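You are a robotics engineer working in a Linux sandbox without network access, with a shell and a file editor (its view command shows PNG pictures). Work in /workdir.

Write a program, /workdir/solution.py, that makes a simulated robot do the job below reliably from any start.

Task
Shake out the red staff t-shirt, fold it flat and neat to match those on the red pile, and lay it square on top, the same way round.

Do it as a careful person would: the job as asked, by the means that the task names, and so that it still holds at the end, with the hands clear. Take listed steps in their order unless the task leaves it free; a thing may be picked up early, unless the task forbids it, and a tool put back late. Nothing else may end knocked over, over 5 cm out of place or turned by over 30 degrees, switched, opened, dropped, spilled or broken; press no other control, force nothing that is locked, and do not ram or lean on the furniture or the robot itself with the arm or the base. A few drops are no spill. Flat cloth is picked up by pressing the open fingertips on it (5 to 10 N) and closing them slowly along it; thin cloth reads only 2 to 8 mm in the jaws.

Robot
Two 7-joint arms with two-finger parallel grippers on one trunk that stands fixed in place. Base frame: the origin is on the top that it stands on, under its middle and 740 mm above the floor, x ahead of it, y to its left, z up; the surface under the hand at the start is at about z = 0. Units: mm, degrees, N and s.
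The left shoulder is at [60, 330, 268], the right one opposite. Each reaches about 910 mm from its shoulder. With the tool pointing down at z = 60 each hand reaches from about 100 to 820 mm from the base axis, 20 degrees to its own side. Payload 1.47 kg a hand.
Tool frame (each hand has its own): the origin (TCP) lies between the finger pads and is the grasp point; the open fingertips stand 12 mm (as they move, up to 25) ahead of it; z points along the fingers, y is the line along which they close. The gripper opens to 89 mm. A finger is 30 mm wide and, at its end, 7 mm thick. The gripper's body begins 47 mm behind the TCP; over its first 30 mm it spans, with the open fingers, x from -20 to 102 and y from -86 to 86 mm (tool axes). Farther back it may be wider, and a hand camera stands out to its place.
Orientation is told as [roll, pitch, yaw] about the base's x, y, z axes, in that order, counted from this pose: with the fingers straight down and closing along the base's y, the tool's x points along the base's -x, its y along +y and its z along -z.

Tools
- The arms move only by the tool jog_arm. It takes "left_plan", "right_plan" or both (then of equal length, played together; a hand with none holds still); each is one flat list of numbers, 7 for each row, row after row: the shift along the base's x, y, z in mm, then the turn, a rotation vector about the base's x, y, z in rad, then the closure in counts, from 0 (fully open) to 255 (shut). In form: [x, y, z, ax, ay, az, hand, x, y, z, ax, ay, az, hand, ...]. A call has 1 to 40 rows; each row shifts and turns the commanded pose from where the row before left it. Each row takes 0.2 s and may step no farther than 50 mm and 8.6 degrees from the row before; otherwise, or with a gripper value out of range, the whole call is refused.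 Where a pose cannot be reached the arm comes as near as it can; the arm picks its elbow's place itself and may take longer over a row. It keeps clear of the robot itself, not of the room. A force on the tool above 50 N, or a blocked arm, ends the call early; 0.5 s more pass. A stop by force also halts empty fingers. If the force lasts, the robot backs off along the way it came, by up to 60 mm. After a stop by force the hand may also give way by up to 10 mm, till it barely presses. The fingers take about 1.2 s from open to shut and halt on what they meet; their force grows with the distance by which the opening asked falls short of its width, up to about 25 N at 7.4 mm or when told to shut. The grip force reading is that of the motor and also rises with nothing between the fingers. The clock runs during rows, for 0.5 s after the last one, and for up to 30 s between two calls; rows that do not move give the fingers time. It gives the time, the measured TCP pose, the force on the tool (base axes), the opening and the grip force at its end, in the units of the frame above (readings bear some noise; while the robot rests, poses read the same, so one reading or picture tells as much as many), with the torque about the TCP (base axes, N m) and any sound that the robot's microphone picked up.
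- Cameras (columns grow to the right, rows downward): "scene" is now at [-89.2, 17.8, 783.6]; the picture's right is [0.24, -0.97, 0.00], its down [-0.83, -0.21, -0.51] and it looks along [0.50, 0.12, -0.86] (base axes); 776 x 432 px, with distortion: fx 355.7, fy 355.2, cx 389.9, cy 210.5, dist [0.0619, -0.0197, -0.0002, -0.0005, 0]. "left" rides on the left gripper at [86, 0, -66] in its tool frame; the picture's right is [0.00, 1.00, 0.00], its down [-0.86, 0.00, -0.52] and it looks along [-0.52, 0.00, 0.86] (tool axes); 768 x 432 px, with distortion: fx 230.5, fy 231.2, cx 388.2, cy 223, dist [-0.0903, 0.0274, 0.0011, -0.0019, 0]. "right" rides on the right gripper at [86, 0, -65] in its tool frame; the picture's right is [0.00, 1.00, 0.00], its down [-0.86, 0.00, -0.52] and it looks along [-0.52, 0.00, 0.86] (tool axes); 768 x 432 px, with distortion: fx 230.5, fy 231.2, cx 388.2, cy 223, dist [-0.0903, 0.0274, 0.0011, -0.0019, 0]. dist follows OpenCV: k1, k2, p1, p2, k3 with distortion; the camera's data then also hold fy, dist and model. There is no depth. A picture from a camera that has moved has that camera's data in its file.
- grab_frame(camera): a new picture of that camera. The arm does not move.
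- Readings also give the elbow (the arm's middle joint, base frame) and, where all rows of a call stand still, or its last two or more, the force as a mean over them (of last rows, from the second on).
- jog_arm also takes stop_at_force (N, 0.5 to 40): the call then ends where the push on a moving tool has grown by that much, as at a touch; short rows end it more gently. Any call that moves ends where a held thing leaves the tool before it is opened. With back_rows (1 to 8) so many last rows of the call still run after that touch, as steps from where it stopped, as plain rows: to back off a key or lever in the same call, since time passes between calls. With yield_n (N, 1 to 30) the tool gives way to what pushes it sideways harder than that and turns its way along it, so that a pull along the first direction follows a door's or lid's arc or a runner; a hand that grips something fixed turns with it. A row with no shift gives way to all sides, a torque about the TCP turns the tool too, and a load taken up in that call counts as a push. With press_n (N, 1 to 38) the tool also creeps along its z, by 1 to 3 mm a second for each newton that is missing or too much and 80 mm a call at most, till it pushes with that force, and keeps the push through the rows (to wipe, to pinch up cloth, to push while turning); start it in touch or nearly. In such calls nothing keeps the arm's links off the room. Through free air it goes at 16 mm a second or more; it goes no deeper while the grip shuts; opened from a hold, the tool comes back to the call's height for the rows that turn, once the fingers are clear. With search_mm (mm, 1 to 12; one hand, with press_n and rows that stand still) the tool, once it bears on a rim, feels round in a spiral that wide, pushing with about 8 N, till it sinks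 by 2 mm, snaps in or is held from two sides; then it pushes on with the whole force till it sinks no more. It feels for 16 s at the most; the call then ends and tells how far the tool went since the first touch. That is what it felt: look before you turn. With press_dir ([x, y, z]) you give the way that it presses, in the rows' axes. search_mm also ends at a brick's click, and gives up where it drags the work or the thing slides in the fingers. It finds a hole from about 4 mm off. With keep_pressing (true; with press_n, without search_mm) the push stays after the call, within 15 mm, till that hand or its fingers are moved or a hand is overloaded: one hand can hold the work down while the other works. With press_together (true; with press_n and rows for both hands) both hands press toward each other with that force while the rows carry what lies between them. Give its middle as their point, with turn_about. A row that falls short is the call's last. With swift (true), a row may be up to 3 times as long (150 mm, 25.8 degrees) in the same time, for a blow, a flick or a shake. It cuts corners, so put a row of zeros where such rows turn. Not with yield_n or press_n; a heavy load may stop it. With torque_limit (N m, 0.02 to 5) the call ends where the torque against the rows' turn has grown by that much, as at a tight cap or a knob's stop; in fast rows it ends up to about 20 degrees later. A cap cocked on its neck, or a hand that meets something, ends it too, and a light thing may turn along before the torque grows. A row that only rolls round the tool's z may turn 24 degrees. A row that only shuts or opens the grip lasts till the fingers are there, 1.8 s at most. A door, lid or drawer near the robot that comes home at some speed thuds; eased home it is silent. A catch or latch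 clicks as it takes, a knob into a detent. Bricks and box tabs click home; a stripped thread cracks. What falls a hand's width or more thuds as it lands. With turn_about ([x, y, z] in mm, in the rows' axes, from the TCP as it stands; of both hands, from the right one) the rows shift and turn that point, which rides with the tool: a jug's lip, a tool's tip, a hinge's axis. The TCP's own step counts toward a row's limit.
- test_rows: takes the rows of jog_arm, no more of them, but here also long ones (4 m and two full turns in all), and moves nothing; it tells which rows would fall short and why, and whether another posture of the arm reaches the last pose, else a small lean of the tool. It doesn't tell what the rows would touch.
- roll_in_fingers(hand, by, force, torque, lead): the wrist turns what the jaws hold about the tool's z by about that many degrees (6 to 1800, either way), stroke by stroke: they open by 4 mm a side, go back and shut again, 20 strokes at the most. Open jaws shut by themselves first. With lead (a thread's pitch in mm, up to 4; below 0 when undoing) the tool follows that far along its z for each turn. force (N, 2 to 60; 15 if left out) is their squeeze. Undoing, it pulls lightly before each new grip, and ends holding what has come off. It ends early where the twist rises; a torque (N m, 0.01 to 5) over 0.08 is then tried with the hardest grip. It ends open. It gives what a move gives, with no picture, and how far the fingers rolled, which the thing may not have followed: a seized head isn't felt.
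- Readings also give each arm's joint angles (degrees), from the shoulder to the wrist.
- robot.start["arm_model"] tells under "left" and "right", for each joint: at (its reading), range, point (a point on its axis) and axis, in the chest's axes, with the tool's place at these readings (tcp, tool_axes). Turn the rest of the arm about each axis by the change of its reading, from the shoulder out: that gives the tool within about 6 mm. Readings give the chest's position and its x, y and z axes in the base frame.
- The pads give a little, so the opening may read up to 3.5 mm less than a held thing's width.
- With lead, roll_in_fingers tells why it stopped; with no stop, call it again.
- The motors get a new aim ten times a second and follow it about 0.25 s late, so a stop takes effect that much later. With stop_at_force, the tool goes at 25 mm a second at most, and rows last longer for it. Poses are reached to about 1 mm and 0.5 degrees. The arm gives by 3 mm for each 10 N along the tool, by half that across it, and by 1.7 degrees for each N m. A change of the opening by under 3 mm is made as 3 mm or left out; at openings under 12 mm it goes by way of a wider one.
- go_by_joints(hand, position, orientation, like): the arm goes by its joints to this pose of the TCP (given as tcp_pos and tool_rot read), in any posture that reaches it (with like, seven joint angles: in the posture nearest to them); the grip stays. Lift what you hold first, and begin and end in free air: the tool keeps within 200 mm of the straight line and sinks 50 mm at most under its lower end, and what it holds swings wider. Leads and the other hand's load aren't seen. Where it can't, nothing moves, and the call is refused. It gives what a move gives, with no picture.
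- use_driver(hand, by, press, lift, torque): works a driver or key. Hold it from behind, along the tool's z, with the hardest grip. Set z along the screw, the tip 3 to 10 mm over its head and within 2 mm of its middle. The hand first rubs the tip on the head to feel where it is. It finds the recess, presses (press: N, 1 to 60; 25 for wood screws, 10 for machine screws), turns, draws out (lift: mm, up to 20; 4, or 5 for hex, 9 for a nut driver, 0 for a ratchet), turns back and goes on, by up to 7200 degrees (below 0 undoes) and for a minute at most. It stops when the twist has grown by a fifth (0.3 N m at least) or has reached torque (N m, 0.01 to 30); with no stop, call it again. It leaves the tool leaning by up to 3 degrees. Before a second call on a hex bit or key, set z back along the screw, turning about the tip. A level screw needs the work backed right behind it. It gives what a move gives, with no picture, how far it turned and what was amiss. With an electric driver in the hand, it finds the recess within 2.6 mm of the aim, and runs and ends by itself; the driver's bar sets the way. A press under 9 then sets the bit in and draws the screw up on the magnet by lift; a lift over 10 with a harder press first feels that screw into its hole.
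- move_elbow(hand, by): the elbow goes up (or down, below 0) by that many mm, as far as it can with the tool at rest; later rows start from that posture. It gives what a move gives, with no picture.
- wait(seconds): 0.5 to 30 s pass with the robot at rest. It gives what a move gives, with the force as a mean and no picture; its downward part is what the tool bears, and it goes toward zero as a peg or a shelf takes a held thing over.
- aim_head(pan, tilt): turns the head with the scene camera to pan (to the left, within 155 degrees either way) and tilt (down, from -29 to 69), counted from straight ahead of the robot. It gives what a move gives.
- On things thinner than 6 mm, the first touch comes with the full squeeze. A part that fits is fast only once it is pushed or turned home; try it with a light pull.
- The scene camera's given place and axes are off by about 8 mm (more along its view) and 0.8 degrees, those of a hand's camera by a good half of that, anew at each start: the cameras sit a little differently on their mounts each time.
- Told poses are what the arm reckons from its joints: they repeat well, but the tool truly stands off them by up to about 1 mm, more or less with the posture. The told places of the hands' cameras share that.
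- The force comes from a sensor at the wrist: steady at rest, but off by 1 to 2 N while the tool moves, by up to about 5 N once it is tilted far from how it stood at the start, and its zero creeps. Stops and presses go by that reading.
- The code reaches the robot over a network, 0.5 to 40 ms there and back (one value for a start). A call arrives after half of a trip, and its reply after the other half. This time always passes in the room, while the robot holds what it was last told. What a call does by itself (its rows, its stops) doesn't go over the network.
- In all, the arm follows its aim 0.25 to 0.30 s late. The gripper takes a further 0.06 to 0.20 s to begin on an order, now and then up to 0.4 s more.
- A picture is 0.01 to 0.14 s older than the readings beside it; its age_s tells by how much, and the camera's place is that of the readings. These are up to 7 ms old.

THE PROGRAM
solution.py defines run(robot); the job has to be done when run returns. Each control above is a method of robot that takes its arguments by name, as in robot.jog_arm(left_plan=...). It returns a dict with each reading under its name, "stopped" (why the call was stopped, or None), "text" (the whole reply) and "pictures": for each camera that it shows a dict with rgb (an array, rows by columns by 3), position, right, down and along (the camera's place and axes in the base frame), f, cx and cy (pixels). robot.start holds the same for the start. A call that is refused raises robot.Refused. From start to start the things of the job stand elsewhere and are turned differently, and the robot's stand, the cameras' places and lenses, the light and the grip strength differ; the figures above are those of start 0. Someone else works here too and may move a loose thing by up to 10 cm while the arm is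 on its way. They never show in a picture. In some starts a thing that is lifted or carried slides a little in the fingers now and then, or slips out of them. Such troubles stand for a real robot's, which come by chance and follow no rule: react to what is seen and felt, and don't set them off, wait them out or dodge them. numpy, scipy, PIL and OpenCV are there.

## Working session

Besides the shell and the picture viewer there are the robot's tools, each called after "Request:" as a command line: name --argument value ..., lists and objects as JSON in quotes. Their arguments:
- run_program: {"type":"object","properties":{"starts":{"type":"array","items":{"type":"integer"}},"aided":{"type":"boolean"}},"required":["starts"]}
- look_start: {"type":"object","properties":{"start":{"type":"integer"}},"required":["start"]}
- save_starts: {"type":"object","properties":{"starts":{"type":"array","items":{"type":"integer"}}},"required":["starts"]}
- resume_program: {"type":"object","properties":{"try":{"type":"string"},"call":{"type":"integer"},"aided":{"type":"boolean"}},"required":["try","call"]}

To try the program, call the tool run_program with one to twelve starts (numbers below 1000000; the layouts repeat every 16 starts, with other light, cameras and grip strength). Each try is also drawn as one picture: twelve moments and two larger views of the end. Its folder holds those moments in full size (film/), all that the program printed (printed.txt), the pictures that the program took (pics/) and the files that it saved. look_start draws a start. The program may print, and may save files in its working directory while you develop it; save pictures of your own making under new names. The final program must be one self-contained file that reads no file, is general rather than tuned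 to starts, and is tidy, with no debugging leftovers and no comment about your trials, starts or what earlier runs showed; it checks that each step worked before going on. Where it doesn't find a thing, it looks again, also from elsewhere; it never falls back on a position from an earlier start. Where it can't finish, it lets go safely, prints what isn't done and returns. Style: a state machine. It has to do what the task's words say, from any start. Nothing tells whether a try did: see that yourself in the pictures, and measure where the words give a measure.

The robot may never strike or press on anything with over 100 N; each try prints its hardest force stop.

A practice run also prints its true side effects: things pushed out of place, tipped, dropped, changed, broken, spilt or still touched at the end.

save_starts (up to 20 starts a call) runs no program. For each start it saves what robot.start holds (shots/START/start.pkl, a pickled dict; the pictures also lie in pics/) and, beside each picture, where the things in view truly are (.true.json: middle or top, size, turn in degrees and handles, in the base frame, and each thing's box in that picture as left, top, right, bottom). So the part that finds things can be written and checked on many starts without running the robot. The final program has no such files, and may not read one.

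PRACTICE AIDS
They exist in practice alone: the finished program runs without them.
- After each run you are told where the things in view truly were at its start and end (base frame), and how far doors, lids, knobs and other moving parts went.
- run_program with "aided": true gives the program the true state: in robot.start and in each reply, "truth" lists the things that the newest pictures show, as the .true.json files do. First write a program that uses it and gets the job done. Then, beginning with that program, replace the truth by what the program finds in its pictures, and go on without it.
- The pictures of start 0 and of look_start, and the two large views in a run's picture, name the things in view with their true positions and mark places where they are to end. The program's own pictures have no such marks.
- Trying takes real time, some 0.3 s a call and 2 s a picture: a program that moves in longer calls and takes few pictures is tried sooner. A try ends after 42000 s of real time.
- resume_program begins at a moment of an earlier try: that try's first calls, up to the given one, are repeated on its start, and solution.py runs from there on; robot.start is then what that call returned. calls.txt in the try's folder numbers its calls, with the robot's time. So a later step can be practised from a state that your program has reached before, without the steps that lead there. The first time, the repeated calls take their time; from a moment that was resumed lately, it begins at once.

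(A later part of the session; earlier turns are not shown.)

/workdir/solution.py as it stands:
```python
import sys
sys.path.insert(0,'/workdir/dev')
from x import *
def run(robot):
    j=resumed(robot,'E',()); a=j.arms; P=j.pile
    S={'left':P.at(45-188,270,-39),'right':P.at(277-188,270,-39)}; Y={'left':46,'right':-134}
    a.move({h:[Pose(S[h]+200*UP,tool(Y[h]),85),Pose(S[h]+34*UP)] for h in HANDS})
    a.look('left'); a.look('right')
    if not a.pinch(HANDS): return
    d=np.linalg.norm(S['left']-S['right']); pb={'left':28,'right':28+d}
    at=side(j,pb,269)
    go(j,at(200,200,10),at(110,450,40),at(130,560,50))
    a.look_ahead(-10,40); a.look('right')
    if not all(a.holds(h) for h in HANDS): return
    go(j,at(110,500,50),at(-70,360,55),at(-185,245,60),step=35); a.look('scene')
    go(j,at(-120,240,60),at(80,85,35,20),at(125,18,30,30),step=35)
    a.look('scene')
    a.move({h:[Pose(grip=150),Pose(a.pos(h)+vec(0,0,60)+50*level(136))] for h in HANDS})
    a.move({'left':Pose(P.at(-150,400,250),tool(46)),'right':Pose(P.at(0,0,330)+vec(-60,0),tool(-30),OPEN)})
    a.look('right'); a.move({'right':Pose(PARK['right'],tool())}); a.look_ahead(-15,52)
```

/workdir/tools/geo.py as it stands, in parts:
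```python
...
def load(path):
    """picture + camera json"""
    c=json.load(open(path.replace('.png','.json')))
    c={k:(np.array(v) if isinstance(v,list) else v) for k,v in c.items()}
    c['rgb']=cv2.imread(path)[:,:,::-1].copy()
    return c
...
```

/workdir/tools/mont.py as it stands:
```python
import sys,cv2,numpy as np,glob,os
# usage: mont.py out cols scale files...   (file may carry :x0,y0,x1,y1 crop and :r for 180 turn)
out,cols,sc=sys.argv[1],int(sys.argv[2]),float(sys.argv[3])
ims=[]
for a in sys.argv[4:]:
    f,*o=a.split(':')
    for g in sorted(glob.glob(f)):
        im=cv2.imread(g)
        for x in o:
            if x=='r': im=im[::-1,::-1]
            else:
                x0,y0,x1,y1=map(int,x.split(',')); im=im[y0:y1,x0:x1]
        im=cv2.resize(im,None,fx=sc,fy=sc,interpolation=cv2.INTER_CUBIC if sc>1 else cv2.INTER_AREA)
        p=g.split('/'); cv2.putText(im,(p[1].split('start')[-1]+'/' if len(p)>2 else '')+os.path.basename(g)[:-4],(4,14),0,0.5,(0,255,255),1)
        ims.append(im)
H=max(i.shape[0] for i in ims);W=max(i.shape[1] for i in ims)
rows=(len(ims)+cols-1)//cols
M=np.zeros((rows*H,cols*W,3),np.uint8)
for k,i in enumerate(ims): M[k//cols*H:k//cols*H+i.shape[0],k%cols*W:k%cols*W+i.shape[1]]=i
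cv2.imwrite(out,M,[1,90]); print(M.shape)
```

Request:
resume_program --try "019_start10" --call 48 --aided true

```text
start 10: the program ran to its end; ended at 115 s after 18 calls; force stops 0; side effects: none; picture: runs/020_start10/film.png
truly, at the start (base frame, mm): red staff t-shirt middle [352.0, 38.0, 46.0], its own corners (two of the hem, then the upper outer ends) [[388.0, -63.0, 2.0], [379.0, -27.0, 1.0], [447.0, -5.0, 30.0], [436.0, -14.0, 4.0]], the middle of its top edge [328.0, 96.0, 79.0], 12% lying open; folded staff t-shirt middle [503.0, -229.0, 29.0], turned 136.0 degrees; folded staff t-shirt middle [502.0, -236.0, 9.0], turned 134.0 degrees; laundry basket middle [251.0, -499.0, 45.0], turned 135.0 degrees
truly, at the end (base frame, mm): red staff t-shirt middle [534.0, -183.0, 50.0], its own corners (two of the hem, then the upper outer ends) [[437.0, -273.0, 41.0], [361.0, -227.0, 44.0], [524.0, -246.0, 49.0], [450.0, -143.0, 40.0]], the middle of its top edge [435.0, -328.0, 44.0], 27% lying open; laundry basket middle [251.0, -499.0, 45.0], turned 135.0 degrees; folded staff t-shirt middle [503.0, -229.0, 29.0], turned 136.0 degrees; folded staff t-shirt middle [502.0, -236.0, 9.0], turned 134.0 degrees
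```

```bash
cd /workdir; cat runs/020_start10/log.txt; python tools/pv.py viz/a.png 2 62 E 1.5 260,260,0 $(ls runs/020_start10/pics/*_right.png | tail -1) $(ls runs/020_start10/pics/*_scene.png | tail -1)
```

```text
jog t=90.0 L[409, 61, 34][0, 0, 46] F[0.1, -0.3, 0.0] w59.2 R[247, -105, 33][0, 0, -134] F[-0.2, -0.1, 0.7] w59.2 
  pic left own [[513, -391, 41], [213, -103, 2], [207, -6, 25], [607, -401, 1]] neck [309, -241, 48] top 67.0 corners [[370, 144, 26], [188, 30, 2], [619, -402, -5], [713, -195, 49]]
  pic right own [[513, -391, 41], [213, -103, 2], [207, -6, 25], [607, -401, 1]] neck [309, -241, 48] top 67.0 corners [[369, 144, 26], [188, 30, 2], [619, -402, -5], [713, -195, 49]]
jog t=93.2 L[410, 60, 30][0, 0, 46] F[0.3, -1.1, 5.7] w5.1 R[248, -104, 30][0, 1, -134] F[0.2, 0.2, 7.1] w8.0 
jog t=97.1 L[506, -10, 611][-50, 0, 46] F[-1.3, -0.5, 0.7] w4.5 R[360, -193, 614][0, -1, -134] F[0.0, 0.6, 0.3] w7.7 
aim t=98.2 L[506, -10, 611][-50, 0, 46] F[-1.3, -0.7, 0.6] w4.5 R[360, -193, 614][0, 0, -134] F[-0.1, 0.7, 0.2] w7.7 
  pic scene own [[355, -193, 186], [342, -207, 569], [390, -117, 429], [442, -142, 98]] neck [331, -227, 451] top 615.0 corners [[314, -244, 526], [322, -249, 372], [596, -39, 234], [521, 20, 557]]
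  pic right own [[355, -193, 186], [342, -207, 569], [391, -117, 429], [442, -142, 98]] neck [331, -227, 451] top 615.0 corners [[314, -244, 526], [322, -249, 372], [596, -39, 234], [521, 20, 557]]
jog t=102.7 L[732, -225, 294][-60, 0, 46] F[-2.0, -1.0, 1.1] w4.5 R[586, -411, 300][0, -1, -134] F[0.2, 0.6, 0.2] w7.7 
  pic scene own [[438, -274, 41], [568, -426, 255], [620, -337, 114], [451, -144, 42]] neck [551, -440, 137] top 300.0 corners [[595, -92, 47], [435, -266, 50], [536, -459, 212], [789, -223, 238]]
jog t=105.9 L[516, -17, 77][-30, 0, 46] F[-0.4, -1.0, 2.2] w4.5 R[354, -188, 71][31, -1, -134] F[0.6, -0.1, 6.2] w7.7 
  pic scene own [[437, -273, 41], [359, -225, 42], [523, -246, 49], [450, -143, 40]] neck [434, -326, 43] top 76.0 corners [[549, 11, 56], [323, -218, 65], [515, -404, 50], [738, -156, 48]]
jog t=108.9 L[480, 17, 135][-30, 0, 46] F[-0.2, -0.1, 0.9] w36.5 R[317, -153, 129][30, -1, -134] F[-0.2, 0.5, 0.8] w36.8 
jog t=112.0 L[319, 157, 287][0, 0, 46] F[0.5, -0.3, 0.2] w36.5 R[442, -231, 360][0, 0, -30] F[-0.3, 0.6, 0.7] w89.0 
  pic right own [[437, -273, 41], [361, -227, 44], [524, -246, 49], [450, -143, 40]] neck [435, -328, 44] top 74.0 corners [[552, 10, 55], [320, -217, 56], [516, -404, 50], [739, -156, 46]]
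jog t=113.6 L[319, 158, 286][0, 0, 46] F[0.6, -0.1, -0.2] w36.5 R[329, -422, 370][0, -1, 0] F[-0.3, 0.0, 0.6] w89.0 
aim t=114.7 L[319, 158, 286][0, 0, 46] F[0.0, 0.0, -0.1] w36.5 R[329, -422, 370][0, -1, 0] F[-0.5, 0.2, 0.5] w89.0 
  pic scene own [[437, -273, 41], [361, -227, 44], [524, -246, 49], [450, -143, 40]] neck [435, -328, 44] top 74.0 corners [[552, 10, 55], [320, -217, 56], [516, -404, 50], [739, -156, 46]]
(781, 1562, 3)
```

View /workdir/runs/020_start10/film.png

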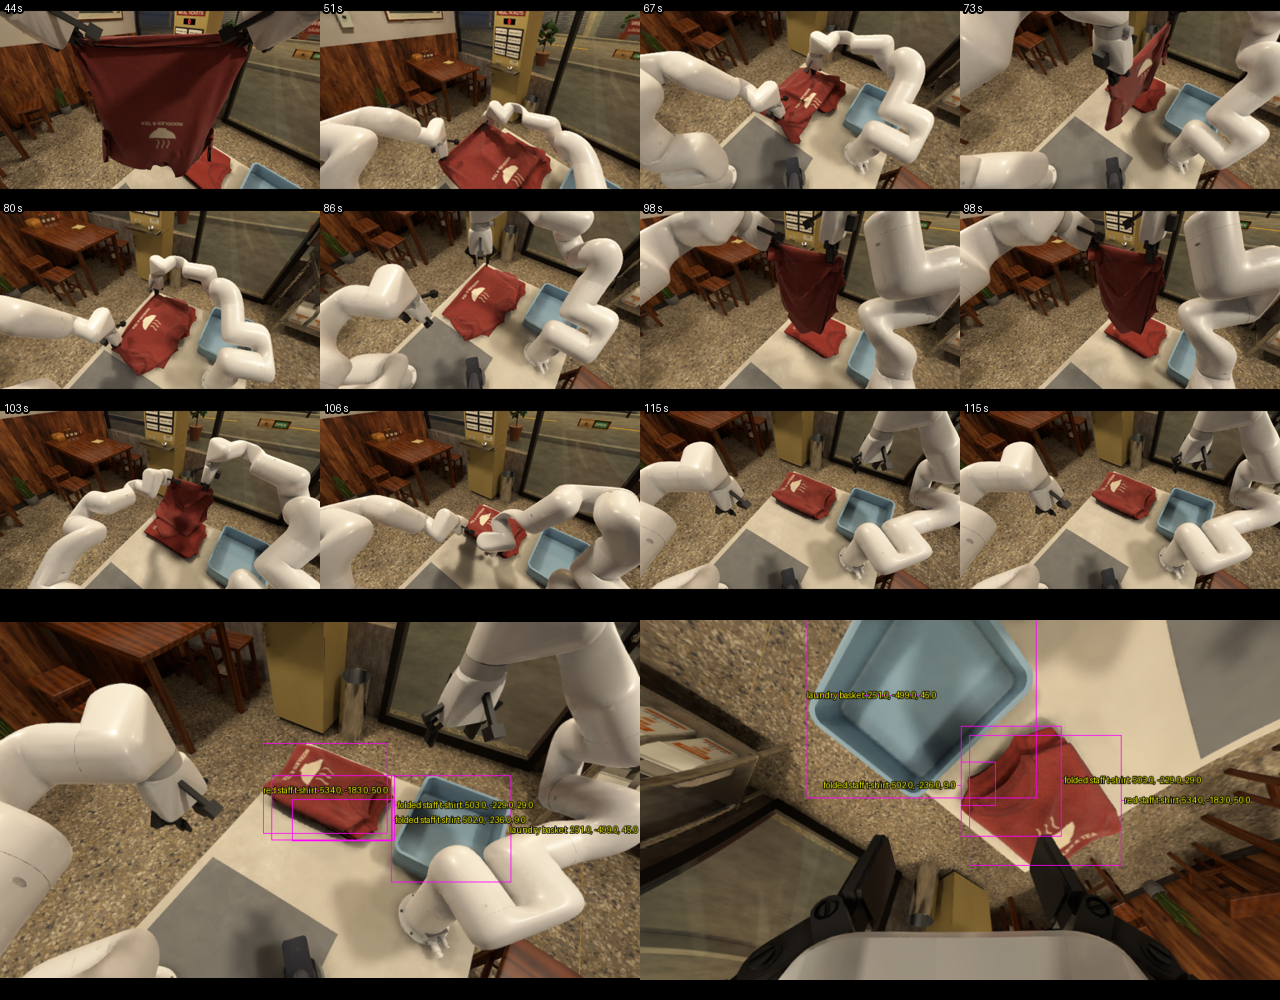

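View /workdir/viz/a.png

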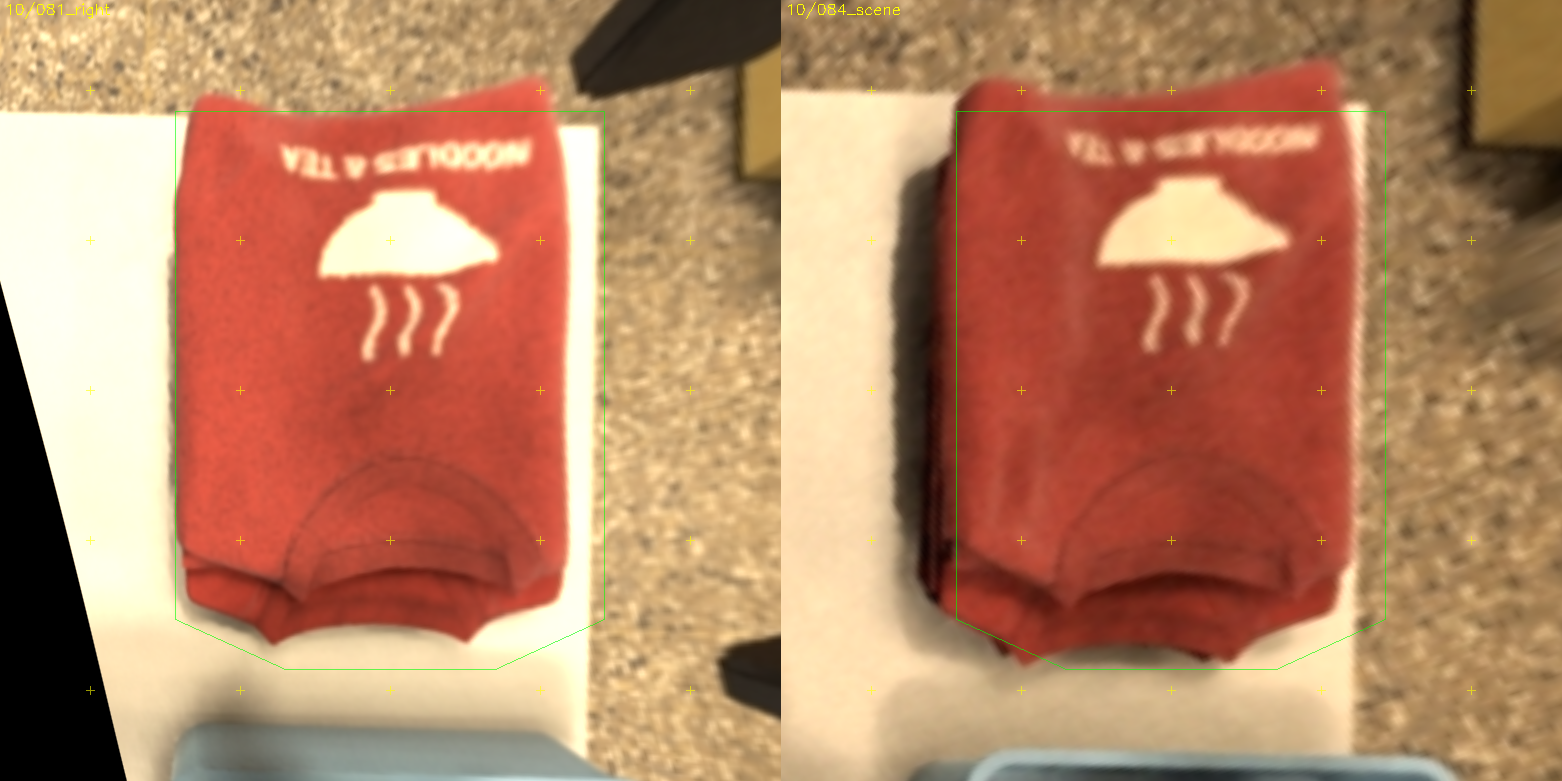

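```bash
cd /workdir
ls -d runs/007* runs/012*; cat runs/007_start10/solution.py; ls runs/007_start10/pics; cat runs/007_start10/log.txt
```

```text
runs/007_start0
runs/007_start1
runs/007_start10
runs/007_start2
runs/007_start3
runs/007_start6
runs/012_start0
runs/012_start1
runs/012_start10
runs/012_start11
runs/012_start12
runs/012_start2
runs/012_start3
runs/012_start4
runs/012_start5
runs/012_start6
runs/012_start7
runs/012_start9
import sys,os
sys.path.insert(0,'/workdir/tools')
from lib0 import *
DRY=False
def V(*a): return np.array(a,float)
def dirv(a): return V(np.cos(np.radians(a)),np.sin(np.radians(a)),0)
def pitch(t,yaw,az=0): return (Rot.from_rotvec(-np.radians(t)*dirv(az+90))*Rot.from_euler('z',yaw,degrees=True)).as_matrix()@R0
def pinch(b,pts,opening=70):
    """pts: hand -> (xy, yaw)"""
    z=200 if DRY else 22
    b.move(**{h:[(V(*p[:2],z+70),pitch(0,y),opening),(V(*p[:2],z+2),None,None)] for h,(p,y) in pts.items()},tag='pinch down')
    for h in pts: b.pic(h)
    if not DRY:
        b.move(**{h:[(None,None,None),(None,None,255)] for h in pts},n=[4,1],press_n=6,tag='pinch')
def run(robot):
    b=Bot(robot); t=b.truth(); c=np.array(t['centre']); n=np.array(t['neck'])
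    g=(c+n)/2
    if b.last['right_joint angles'][0]<0:
        b.last=robot.go_by_joints(hand='right',position=[370,-250,350],orientation=[0,0,0],like=[60,-30,-22,120,-12,88,-140]); b.rep('gbj')
    b.move(right=[([g[0],g[1],220],[0,0,0]),([g[0],g[1],200 if DRY else 125],None)],left=[([300,350,350],),(None,)],tag='down')
    if not DRY: b.move(right=(None,None,255),tag='close')
    b.move(right=[([300,50,450],),([280,30,720],pitch(55,0,45))],tag='lift')
    b.head(0,48); b.pic('scene'); oc=np.array(b.T['own_corners']); i=int(np.argmin(oc[:2,2])); 
    L=630 if DRY else 720-oc[i][2]
    b.move(right=[([240,70,L],pitch(40,0,45)),([450,-180,L-210],pitch(10,0,45))],tag='drag')
    b.pic('scene'); A=V(290,20,0) if DRY else np.array(b.T['own_corners'][i])
    d=b.pos('right')-A; d[2]=0; d/=np.linalg.norm(d)
    pinch(b,{'left':(A+d*22,-30)})
    W=L-30
    b.move(left=[([300,100,250],None),([260,W*.44,480],pitch(0,0))],right=[([400,-250,480],None),([260,-W*.56,520],pitch(0,0))],tag='stretch')
    b.pic('scene')
    B=V(260,0,80) if DRY else np.array(b.T['own_corners'][1-i])
    z=480-B[2]
    b.move(left=[([230,W*.44,z],),([510,W*.44,z-230],)],right=[([230,-W*.56,z+40],),([510,-W*.56,z-190],)],tag='lay')
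    b.pic('scene')
    b.move(right=[([520,-270,200 if DRY else 130],None,None),(None,None,60),([480,-270,260],None,0)],tag='drop')
    b.pic('scene')
    B=V(270,0,0) if DRY else np.array(b.T['own_corners'][1-i])
    pinch(b,{'right':(B+[22,0,0],0)})
    b.move(left=[([400,230,350],pitch(10,40)),([330,220,760],pitch(55,70))],right=[([330,-130,350],pitch(10,-40)),([330,-220,760],pitch(55,-70))],tag='spread')
    b.head(0,32); b.pic('scene')
    pl,pr=b.pos('left'),b.pos('right'); dz=V(0,0,-110)
    b.move(left=[(pl+dz,),(None,),(pl,),(None,)]*2,right=[(pr+dz,),(None,),(pr,),(None,)]*2,step=150,swift=True,tag='shake')
    b.pic('scene')
000_left.json
000_left.png
000_right.json
000_right.png
000_scene.json
000_scene.png
006_scene.json
006_scene.png
008_scene.json
008_scene.png
010_left.json
010_left.png
014_scene.json
014_scene.png
016_scene.json
016_scene.png
018_scene.json
018_scene.png
020_right.json
020_right.png
026_scene.json
026_scene.png
028_scene.json
028_scene.png
[down] t=2.6 real=12 stop=None
    l [299.4, 350.3, 349.9] [0.0, 0.0, -0.1] F [0.1, 0.1, -0.2] w 89.0 gf 0.1 q [38.7, -53.4, -23.8, 133.4, -19.1, 97.2, -158.6]
    r [339.9, 67.3, 125.3] [-0.1, 0.1, 0.0] F [0.2, -0.1, 0.7] w 89.0 gf 0.1 q [79.8, 11.8, -25.8, 121.8, 6.9, 47.9, -130.1]
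[close] t=5.5 real=83 stop=None
    l [299.4, 350.3, 349.9] [0.0, 0.0, -0.1] F [-0.2, -0.1, 0.0] w 89.0 gf 0.0 q [38.7, -53.4, -23.8, 133.4, -19.1, 97.2, -158.6]
    r [339.6, 66.3, 125.1] [-0.1, 0.1, 0.0] F [0.0, 0.2, 0.9] w 3.8 gf 27.7 q [79.7, 11.6, -25.8, 122.0, 6.8, 47.8, -130.2]
[lift] t=9.0 real=164 stop=None
    l [299.4, 350.3, 349.8] [0.0, 0.0, -0.1] F [0.0, 0.0, -0.1] w 89.0 gf 0.1 q [38.7, -53.4, -23.8, 133.4, -19.1, 97.2, -158.6]
    r [278.9, 30.2, 720.2] [45.2, -35.6, -15.2] F [-0.3, -0.1, -0.5] w 3.5 gf 28.1 q [84.3, -23.8, -8.2, 81.1, -29.1, 73.0, -109.2]
  truth own [[349.0, 23.0, 209.0], [337.0, 51.0, 108.0], [283.0, 118.0, 240.0], [351.0, 12.0, 524.0]] neck [334.0, 53.0, 587.0] top 724.0 open 0.08 corners [[175.0, 46.0, 336.0], [271.0, -50.0, 215.0], [384.0, 35.0, 632.0], [244.0, 145.0, 244.0]]
  pic scene
[drag] t=13.2 real=248 stop=None
    l [299.4, 350.3, 349.9] [0.0, 0.0, -0.1] F [0.1, -0.2, -0.1] w 89.0 gf 0.1 q [38.7, -53.5, -23.8, 133.4, -19.1, 97.2, -158.6]
    r [449.5, -180.1, 402.0] [7.1, -7.1, -0.5] F [0.2, 0.5, -0.2] w 3.5 gf 27.4 q [81.9, -30.0, -45.7, 108.5, -20.0, 83.2, -140.9]
  truth own [[360.0, -61.0, 1.0], [284.0, 72.0, 2.0], [316.0, 12.0, 8.0], [478.0, -216.0, 185.0]] neck [461.0, -166.0, 250.0] top 392.0 open 0.16 corners [[222.0, -8.0, 4.0], [374.0, -209.0, 169.0], [531.0, -174.0, 299.0], [310.0, 84.0, 9.0]]
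  pic scene
[pinch down] t=15.9 real=305 stop=None
    l [295.9, 53.6, 24.0] [0.1, 0.4, -29.8] F [-0.1, 0.0, 1.2] w 64.0 gf 0.2 q [66.8, 6.0, -16.6, 150.8, 4.4, 24.0, -163.5]
    r [449.2, -179.8, 402.3] [7.2, -7.2, -0.6] F [0.0, 0.1, -0.5] w 3.5 gf 27.3 q [83.0, -30.6, -46.2, 108.4, -20.7, 83.5, -140.2]
  truth own [[360.0, -61.0, 2.0], [283.0, 72.0, 2.0], [317.0, 9.0, 6.0], [483.0, -207.0, 184.0]] neck [461.0, -167.0, 250.0] top 392.0 open 0.16 corners [[217.0, -50.0, 2.0], [374.0, -210.0, 169.0], [534.0, -177.0, 281.0], [295.0, 83.0, 12.0]]
  pic left
[pinch] t=19.5 real=376 stop=None
    l [297.1, 52.9, 27.1] [-0.2, -0.3, -30.0] F [0.1, 0.0, 6.1] w 5.1 gf 27.8 q [66.4, 5.2, -16.4, 151.1, 4.0, 23.5, -163.5]
    r [449.2, -179.8, 402.2] [7.2, -7.2, -0.6] F [0.0, 0.2, -0.6] w 3.5 gf 28.0 q [83.0, -30.6, -46.2, 108.4, -20.7, 83.5, -140.2]
[stretch] t=22.6 real=436 stop=None
    l [258.4, 257.2, 477.1] [0.2, 0.1, -0.5] F [-0.2, -3.0, -0.3] w 5.1 gf 28.5 q [48.9, -42.9, -12.2, 108.5, -9.1, 113.7, -144.2]
    r [258.0, -325.5, 520.3] [0.2, -0.1, -0.2] F [0.2, 3.2, -0.5] w 3.5 gf 28.4 q [68.6, -47.5, -21.6, 96.5, -19.8, 127.0, -138.5]
  truth own [[202.0, 0.0, 136.0], [241.0, 258.0, 462.0], [251.0, 137.0, 461.0], [291.0, -362.0, 301.0]] neck [248.0, -215.0, 429.0] top 511.0 open 0.19 corners [[224.0, 255.0, 437.0], [235.0, -372.0, 307.0], [335.0, -332.0, 399.0], [284.0, 259.0, 474.0]]
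  pic scene
[lay] t=25.9 real=503 stop=None
    l [509.4, 256.2, 111.7] [0.0, 0.2, -0.2] F [-0.6, -2.9, 0.0] w 5.1 gf 28.2 q [40.4, 8.1, -31.5, 129.3, 6.2, 44.2, -175.5]
    r [509.2, -325.2, 154.5] [0.3, 0.1, -0.3] F [0.2, 2.8, -0.5] w 3.5 gf 27.8 q [98.9, -48.3, -85.3, 124.1, -51.6, 71.1, -141.6]
  truth own [[207.0, 16.0, 2.0], [492.0, 257.0, 96.0], [501.0, 135.0, 98.0], [396.0, -359.0, 40.0]] neck [493.0, -216.0, 61.0] top 145.0 open 0.4 corners [[214.0, 25.0, 2.0], [379.0, -399.0, 28.0], [562.0, -344.0, 88.0], [536.0, 258.0, 109.0]]
  pic scene
[drop] t=28.8 real=560 stop=None
    l [509.2, 257.8, 111.0] [0.1, 0.1, -0.1] F [0.0, -0.9, -0.5] w 5.1 gf 28.0 q [40.4, 8.1, -31.6, 129.5, 6.0, 43.9, -175.4]
    r [479.4, -270.0, 260.4] [0.0, -0.1, -0.1] F [0.0, 0.1, 0.3] w 89.0 gf 0.0 q [96.7, -44.9, -68.1, 119.3, -41.3, 83.2, -137.7]
  truth own [[206.0, 19.0, 2.0], [492.0, 259.0, 95.0], [512.0, 157.0, 62.0], [407.0, -363.0, 40.0]] neck [494.0, -191.0, 41.0] top 116.0 open 0.43 corners [[214.0, 28.0, 2.0], [394.0, -403.0, 38.0], [552.0, -341.0, 50.0], [547.0, 255.0, 94.0]]
  pic scene
[pinch down] t=31.8 real=618 stop=None
    l [509.0, 257.7, 111.1] [0.1, 0.1, -0.1] F [-0.1, -0.5, -0.3] w 5.1 gf 28.4 q [40.4, 8.0, -31.6, 129.5, 6.0, 43.9, -175.4]
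    r [226.8, 19.0, 24.3] [0.0, 0.2, 0.2] F [-0.2, 0.1, 0.3] w 64.6 gf 0.2 q [174.9, -23.8, -115.1, 143.7, -41.9, 33.0, -85.4]
  truth own [[206.0, 18.0, 2.0], [492.0, 259.0, 96.0], [512.0, 157.0, 63.0], [407.0, -362.0, 40.0]] neck [494.0, -191.0, 41.0] top 116.0 open 0.43 corners [[214.0, 28.0, 2.0], [394.0, -403.0, 38.0], [552.0, -340.0, 50.0], [546.0, 255.0, 94.0]]
  pic right
[pinch] t=35.5 real=691 stop=None
    l [509.2, 257.7, 111.1] [0.1, 0.1, -0.1] F [-0.2, -0.6, -0.5] w 5.1 gf 27.9 q [40.4, 8.1, -31.6, 129.5, 6.0, 43.9, -175.4]
    r [227.8, 19.5, 26.5] [-0.1, -0.3, 0.1] F [0.2, -0.3, 5.3] w 4.5 gf 27.6 q [174.4, -23.7, -114.3, 143.6, -42.2, 33.5, -85.0]
[spread] t=39.8 real=777 stop=None
    l [326.5, 213.4, 756.9] [-52.9, -15.8, 76.8] F [-0.3, -13.4, 1.6] w 5.1 gf 27.7 q [23.0, -33.1, 9.9, 75.8, -20.4, 88.0, -86.0]
    r [327.7, -212.7, 757.2] [53.0, -16.1, -76.5] F [-0.3, 13.1, 0.0] w 4.5 gf 27.3 q [80.9, -30.7, -4.0, 72.4, -57.6, 106.0, -68.2]
  truth own [[341.0, -201.0, 742.0], [335.0, 197.0, 743.0], [346.0, 243.0, 244.0], [344.0, -226.0, 234.0]] neck [359.0, -14.0, 159.0] top 768.0 open 0.1 corners [[320.0, 231.0, 256.0], [317.0, -228.0, 248.0], [417.0, -242.0, 227.0], [391.0, 264.0, 247.0]]
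  pic scene
[shake] t=43.5 real=844 stop=None
    l [326.6, 213.6, 757.0] [-53.0, -15.8, 76.9] F [-0.8, -13.1, 1.0] w 5.1 gf 28.0 q [22.9, -33.2, 9.9, 75.9, -20.4, 87.9, -86.0]
    r [327.3, -212.4, 756.9] [53.2, -16.3, -76.8] F [-0.4, 12.7, 0.1] w 4.5 gf 27.5 q [81.6, -30.8, -4.0, 72.7, -58.3, 106.3, -67.9]
  truth own [[341.0, -201.0, 742.0], [335.0, 197.0, 743.0], [347.0, 248.0, 243.0], [360.0, -222.0, 232.0]] neck [365.0, -14.0, 158.0] top 768.0 open 0.1 corners [[321.0, 239.0, 255.0], [340.0, -236.0, 760.0], [433.0, -240.0, 228.0], [394.0, 263.0, 245.0]]
  pic scene
```

```bash
cd /workdir; for s in 0 1 10 2 3 6; do ls runs/007_start$s/pics/*scene.png | tr '\n' ' ' | sed 's#runs/007_start[0-9]*/pics/##g'; echo; done; A=""; for s in 0 1 10 2 3 6; do f=($(ls runs/007_start$s/pics/*scene.png)); A="$A ${f[1]}:150,0,630,432 ${f[3]}:150,0,630,432 ${f[4]}:150,0,630,432"; done; python tools/mont.py viz/a.png 6 0.62 $A; for s in 0 1 10 2 3 6; do grep -A4 '^\[stretch' runs/007_start$s/log.txt | grep truth | cut -c1-170; done
```

```text
000_scene.png 006_scene.png 008_scene.png 014_scene.png 016_scene.png 018_scene.png 026_scene.png 028_scene.png 
000_scene.png 006_scene.png 008_scene.png 014_scene.png 016_scene.png 018_scene.png 026_scene.png 028_scene.png 
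000_scene.png 006_scene.png 008_scene.png 014_scene.png 016_scene.png 018_scene.png 026_scene.png 028_scene.png 
000_scene.png 007_scene.png 009_scene.png 015_scene.png 017_scene.png 019_scene.png 027_scene.png 029_scene.png 
000_scene.png 008_scene.png 010_scene.png 016_scene.png 018_scene.png 020_scene.png 028_scene.png 030_scene.png 
000_scene.png 006_scene.png 008_scene.png 014_scene.png 016_scene.png 018_scene.png 026_scene.png 028_scene.png 
(804, 1788, 3)
  truth own [[242.0, -12.0, 134.0], [245.0, 260.0, 458.0], [295.0, -76.0, 115.0], [264.0, -360.0, 298.0]] neck [263.0, -338.0, 331.0] top 518.0 open 0.14 corners [[230.0,
  truth own [[228.0, 5.0, 143.0], [227.0, 255.0, 440.0], [276.0, -25.0, 140.0], [301.0, -358.0, 298.0]] neck [265.0, -315.0, 322.0] top 506.0 open 0.14 corners [[200.0, 2
  truth own [[202.0, 0.0, 136.0], [241.0, 258.0, 462.0], [251.0, 137.0, 461.0], [291.0, -362.0, 301.0]] neck [248.0, -215.0, 429.0] top 511.0 open 0.19 corners [[224.0, 2
  truth own [[207.0, -20.0, 124.0], [236.0, 264.0, 466.0], [275.0, -72.0, 110.0], [270.0, -376.0, 299.0]] neck [257.0, -345.0, 333.0] top 516.0 open 0.18 corners [[218.0,
  truth own [[237.0, -3.0, 151.0], [236.0, 258.0, 451.0], [290.0, -51.0, 126.0], [271.0, -346.0, 295.0]] neck [262.0, -330.0, 332.0] top 518.0 open 0.15 corners [[214.0, 
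  truth own [[230.0, 77.0, 194.0], [214.0, 234.0, 395.0], [357.0, 49.0, 217.0], [267.0, -270.0, 314.0]] neck [301.0, -190.0, 379.0] top 504.0 open 0.18 corners [[226.0, 3
```

View /workdir/viz/a.png

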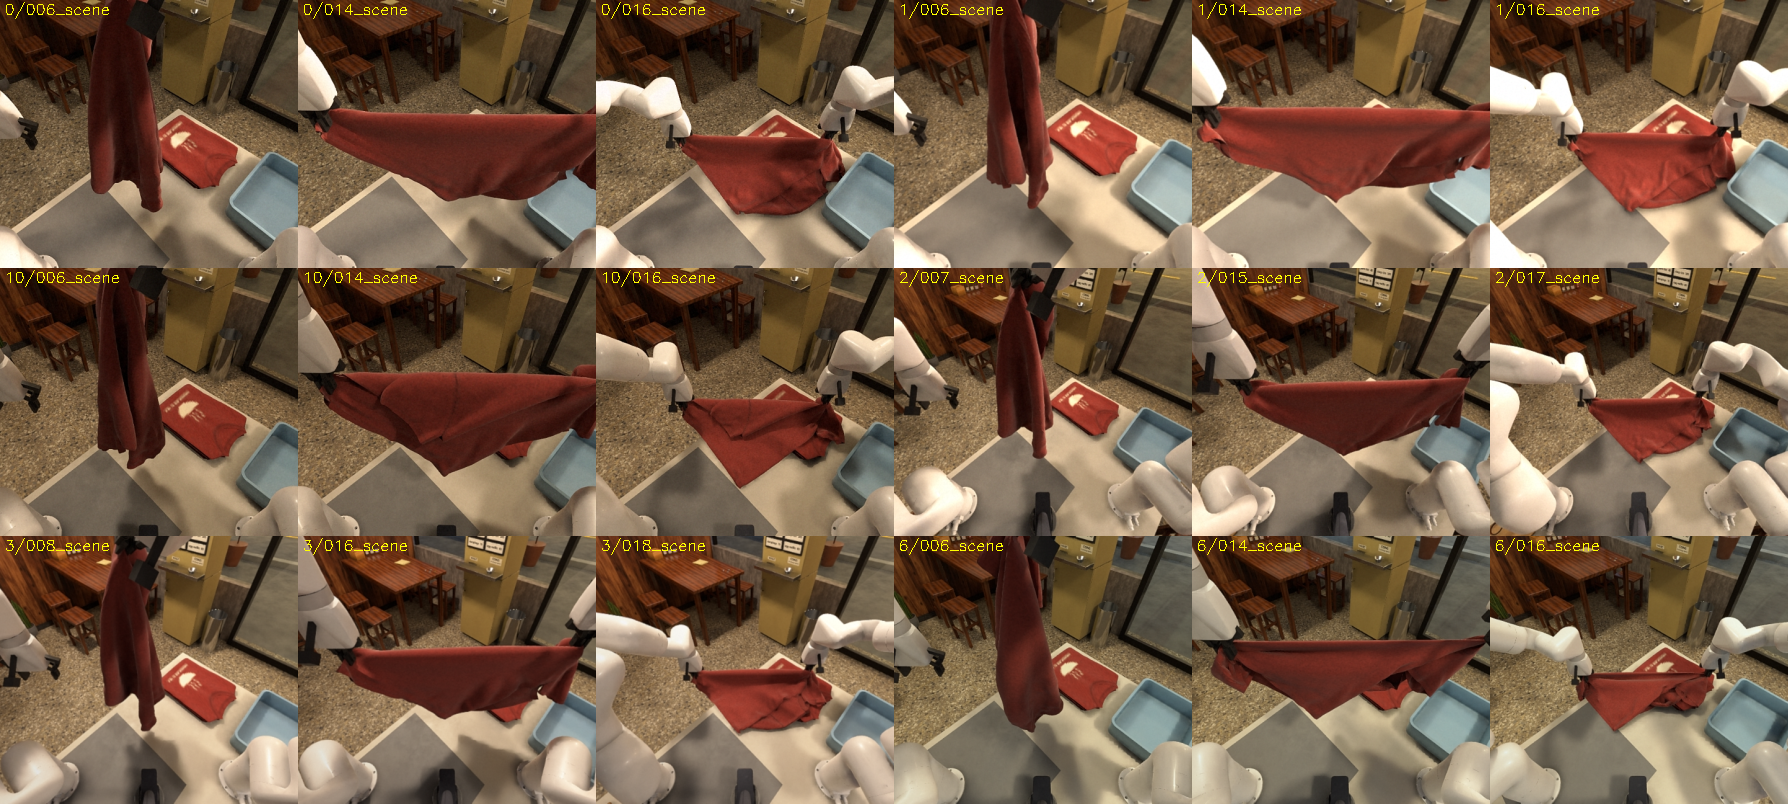

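```bash
cd /workdir; cat runs/010_start0/solution.py; for d in runs/010_start*; do echo $d $(cat $d/printed.txt | head -3 | cut -c1-200); grep -h 'truth' $d/log.txt | tail -1 | cut -c1-175; done; for s in 0 1 10 2 3 6; do grep -A4 '^\[lift' runs/007_start$s/log.txt | grep truth | cut -c1-170; done
```

```text
import sys,os
sys.path.insert(0,'/workdir/tools')
from lib0 import *
OFF={0:(0,60),1:(0,85),2:(-40,55),4:(40,55),5:(-60,10),6:(50,0),7:(0,-30),8:(-50,-35),10:(-75,45),11:(35,85),12:(0,0),14:(-30,85)}
def run(robot):
    b=Bot(robot); t=b.truth(); c=np.array(t['centre']); n=np.array(t['neck'])
    o=OFF[which(robot)]; g=c[:2]+o
    z=125-(np.hypot(o[0]+5,o[1]-15)/110)**2*60
    b.move(right=[([g[0],g[1],220],[0,0,0]),([g[0],g[1],z],None)],left=[([300,400,350],),(None,)],tag='down')
    b.move(right=(None,None,255),tag='close')
    b.move(right=[([300,50,450],),([280,30,800],pitch(70,0,45)),(None,)],n=[1,1,3],tag='lift')
    b.head(0,40); b.pic('scene'); oc=np.array(b.T['own_corners'])
    print('off',o,'neck-c',(n-c)[:2],'w',b.last['right_width'],'drop',(b.mpos('right')[2]-oc[:,2]).round(),'neck',round(b.mpos('right')[2]-b.T['neck'][2]))
runs/010_start0 off (0, 60) neck-c [-6. 62.] w 1.7 drop [542. 634. 460. 260.] neck 170
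  truth own [[313.0, -29.0, 258.0], [237.0, 58.0, 166.0], [322.0, 101.0, 340.0], [307.0, -6.0, 540.0]] neck [331.0, 54.0, 630.0] top 788.0 open 0.09 corners [[165.0, 8.0, 232.
runs/010_start1 off (0, 85) neck-c [-27. 57.] w 0.0 drop [798. 799. 768. 796.] neck 736
  truth own [[473.0, -62.0, 2.0], [463.0, -27.0, 1.0], [530.0, -1.0, 32.0], [519.0, -12.0, 4.0]] neck [402.0, 105.0, 64.0] top 132.0 open 0.13 corners [[312.0, 55.0, 65.0], [4
runs/010_start10 off (-75, 45) neck-c [-24. 58.] w 5.1 drop [494. 568. 406. 222.] neck 72
  truth own [[341.0, -15.0, 306.0], [362.0, 71.0, 232.0], [306.0, 114.0, 394.0], [373.0, -12.0, 578.0]] neck [368.0, 44.0, 727.0] top 824.0 open 0.07 corners [[257.0, 141.0, 4
runs/010_start11 off (35, 85) neck-c [-19. 58.] w 0.0 drop [798. 799. 768. 797.] neck 736
  truth own [[350.0, -23.0, 2.0], [344.0, 14.0, 1.0], [416.0, 33.0, 32.0], [403.0, 21.0, 3.0]] neck [301.0, 153.0, 64.0] top 133.0 open 0.13 corners [[203.0, 102.0, 72.0], [30
runs/010_start12 off (0, 0) neck-c [-34. 51.] w 6.7 drop [423. 566. 465. 141.] neck 126
  truth own [[367.0, 44.0, 377.0], [333.0, 60.0, 234.0], [333.0, 127.0, 335.0], [363.0, 22.0, 659.0]] neck [288.0, 80.0, 674.0] top 824.0 open 0.08 corners [[262.0, 143.0, 352
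runs/010_start14 off (-30, 85) neck-c [-21. 58.] w 0.0 drop [799. 800. 766. 797.] neck 742
  truth own [[379.0, -15.0, 2.0], [372.0, 21.0, 1.0], [445.0, 45.0, 35.0], [430.0, 31.0, 4.0]] neck [320.0, 165.0, 59.0] top 130.0 open 0.13 corners [[226.0, 117.0, 61.0], [33
runs/010_start2 off (-40, 55) neck-c [-10. 61.] w 2.4 drop [504. 576. 436. 270.] neck 150
  truth own [[310.0, -49.0, 297.0], [324.0, 25.0, 224.0], [328.0, 79.0, 364.0], [323.0, 0.0, 530.0]] neck [353.0, 94.0, 650.0] top 795.0 open 0.08 corners [[193.0, 101.0, 299.
runs/010_start4 off (40, 55) neck-c [-18. 59.] w 0.0 drop [798. 799. 765. 797.] neck 740
  truth own [[370.0, -29.0, 2.0], [365.0, 7.0, 1.0], [440.0, 28.0, 35.0], [423.0, 13.0, 3.0]] neck [320.0, 151.0, 60.0] top 130.0 open 0.13 corners [[226.0, 109.0, 64.0], [320
runs/010_start5 off (-60, 10) neck-c [-6. 61.] w 6.7 drop [397. 483. 411. 153.] neck 78
  truth own [[403.0, 41.0, 403.0], [288.0, 4.0, 317.0], [319.0, 116.0, 389.0], [377.0, 29.0, 647.0]] neck [369.0, 57.0, 722.0] top 834.0 open 0.08 corners [[289.0, 132.0, 440.
runs/010_start6 off (50, 0) neck-c [-39. 48.] w 5.2 drop [534. 685. 504. 116.] neck 164
  truth own [[345.0, 78.0, 266.0], [254.0, 9.0, 115.0], [314.0, 95.0, 296.0], [363.0, 49.0, 684.0]] neck [257.0, 76.0, 636.0] top 821.0 open 0.09 corners [[147.0, 119.0, 325.0
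runs/010_start7 off (0, -30) neck-c [-24. 57.] w 6.8 drop [426. 558. 480. 136.] neck 136
  truth own [[320.0, 11.0, 375.0], [310.0, 38.0, 242.0], [333.0, 123.0, 321.0], [354.0, 31.0, 664.0]] neck [374.0, 64.0, 665.0] top 817.0 open 0.08 corners [[213.0, 93.0, 409.
runs/010_start8 off (-50, -35) neck-c [-6. 61.] w 8.0 drop [345. 440. 443. 126.] neck 151
  truth own [[341.0, -28.0, 455.0], [323.0, 35.0, 360.0], [293.0, 121.0, 357.0], [369.0, -3.0, 674.0]] neck [394.0, 108.0, 649.0] top 833.0 open 0.08 corners [[265.0, 130.0, 4
  truth own [[339.0, 15.0, 215.0], [312.0, 42.0, 101.0], [318.0, 75.0, 239.0], [343.0, 6.0, 523.0]] neck [350.0, 39.0, 560.0] top 724.0 open 0.09 corners [[177.0, 124.0, 
  truth own [[364.0, 30.0, 209.0], [327.0, 39.0, 102.0], [280.0, 111.0, 233.0], [357.0, 10.0, 524.0]] neck [337.0, 60.0, 572.0] top 721.0 open 0.08 corners [[244.0, 149.0
  truth own [[349.0, 23.0, 209.0], [337.0, 51.0, 108.0], [283.0, 118.0, 240.0], [351.0, 12.0, 524.0]] neck [334.0, 53.0, 587.0] top 724.0 open 0.08 corners [[175.0, 46.0,
  truth own [[347.0, 29.0, 212.0], [291.0, 27.0, 102.0], [313.0, 74.0, 237.0], [325.0, -6.0, 519.0]] neck [344.0, 44.0, 556.0] top 724.0 open 0.08 corners [[189.0, 139.0,
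  truth own [[342.0, 35.0, 213.0], [290.0, 19.0, 104.0], [295.0, 90.0, 241.0], [349.0, 17.0, 518.0]] neck [345.0, 39.0, 558.0] top 724.0 open 0.09 corners [[202.0, 131.0,
  truth own [[346.0, 28.0, 202.0], [245.0, 24.0, 79.0], [296.0, 66.0, 233.0], [398.0, 25.0, 550.0]] neck [322.0, 77.0, 524.0] top 722.0 open 0.08 corners [[206.0, 102.0, 
```

```bash
cd /workdir; python - <<'E'
import json,glob,numpy as np
for s in range(16):
    f=glob.glob(f'shots/{s}/pics/*scene*.true.json')[0]
    t=[x for x in json.load(open(f))['things'] if x['name'].startswith('red')][0]
    c=np.array(t['centre']); 
    print(s,c,t['top_z'],'neck',np.array(t['neck'])-c*[1,1,0],'own',(np.array(t['own_corners'])-c*[1,1,0]).astype(int).tolist())
E
ls runs/012_start0/pics; ls runs/010_start0/pics
```

```text
0 [350.  86.  46.] 142.0 neck [-6. 62. 80.] own [[5, -107, 2], [7, -70, 1], [78, -68, 30], [66, -74, 4]]
1 [433.  37.  46.] 141.0 neck [-27.  57.  79.] own [[40, -99, 2], [30, -64, 1], [97, -39, 30], [86, -49, 4]]
2 [337.   5.  46.] 142.0 neck [-10.  61.  80.] own [[13, -106, 2], [12, -69, 1], [83, -63, 30], [71, -70, 4]]
3 [275.   6.  46.] 142.0 neck [-7. 62. 80.] own [[9, -106, 2], [10, -70, 1], [81, -66, 30], [68, -73, 4]]
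4 [343.  74.  46.] 142.0 neck [-18.  59.  80.] own [[27, -103, 2], [22, -67, 1], [91, -51, 30], [80, -60, 4]]
5 [344.  85.  46.] 142.0 neck [-6. 61. 80.] own [[6, -107, 2], [8, -71, 1], [79, -68, 30], [67, -74, 4]]
6 [303.  53.  47.] 142.0 neck [-39.  48.  81.] own [[63, -87, 2], [44, -55, 1], [103, -14, 30], [96, -27, 4]]
7 [309.  57.  46.] 142.0 neck [-24.  57.  80.] own [[38, -100, 2], [28, -65, 1], [96, -41, 30], [86, -51, 4]]
8 [327.  61.  46.] 142.0 neck [-6. 61. 80.] own [[5, -107, 2], [7, -71, 1], [79, -69, 30], [66, -75, 4]]
9 [287.   7.  46.] 142.0 neck [-17.  60.  80.] own [[24, -104, 2], [20, -68, 1], [90, -53, 30], [78, -62, 4]]
10 [352.  38.  46.] 141.0 neck [-24.  58.  79.] own [[36, -101, 2], [27, -65, 1], [95, -43, 30], [84, -52, 4]]
11 [322.  81.  46.] 142.0 neck [-19.  58.  80.] own [[28, -104, 2], [22, -67, 1], [92, -51, 30], [80, -59, 4]]
12 [375.  44.  46.] 142.0 neck [-34.  51.  80.] own [[55, -92, 2], [40, -58, 1], [102, -23, 30], [94, -35, 4]]
13 [283.   5.  46.] 142.0 neck [-17.  59.  80.] own [[24, -105, 2], [20, -68, 1], [90, -54, 30], [78, -63, 4]]
14 [348.  88.  46.] 142.0 neck [-21.  58.  81.] own [[31, -103, 2], [24, -67, 1], [93, -47, 30], [82, -56, 4]]
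15 [334.  57.  46.] 142.0 neck [-14.  60.  80.] own [[18, -106, 2], [16, -69, 1], [87, -58, 30], [74, -66, 4]]
000_left.json
000_left.png
000_right.json
000_right.png
000_scene.json
000_scene.png
003_scene.json
003_scene.png
005_right.json
005_right.png
007_right.json
007_right.png
008_scene.json
008_scene.png
010_right.json
010_right.png
015_scene.json
015_scene.png
017_left.json
017_left.png
024_scene.json
024_scene.png
028_right.json
028_right.png
040_scene.json
040_scene.png
044_scene.json
044_scene.png
047_right.json
047_right.png
061_scene.json
061_scene.png
064_right.json
064_right.png
076_scene.json
076_scene.png
000_left.json
000_left.png
000_right.json
000_right.png
000_scene.json
000_scene.png
006_scene.json
006_scene.png
```

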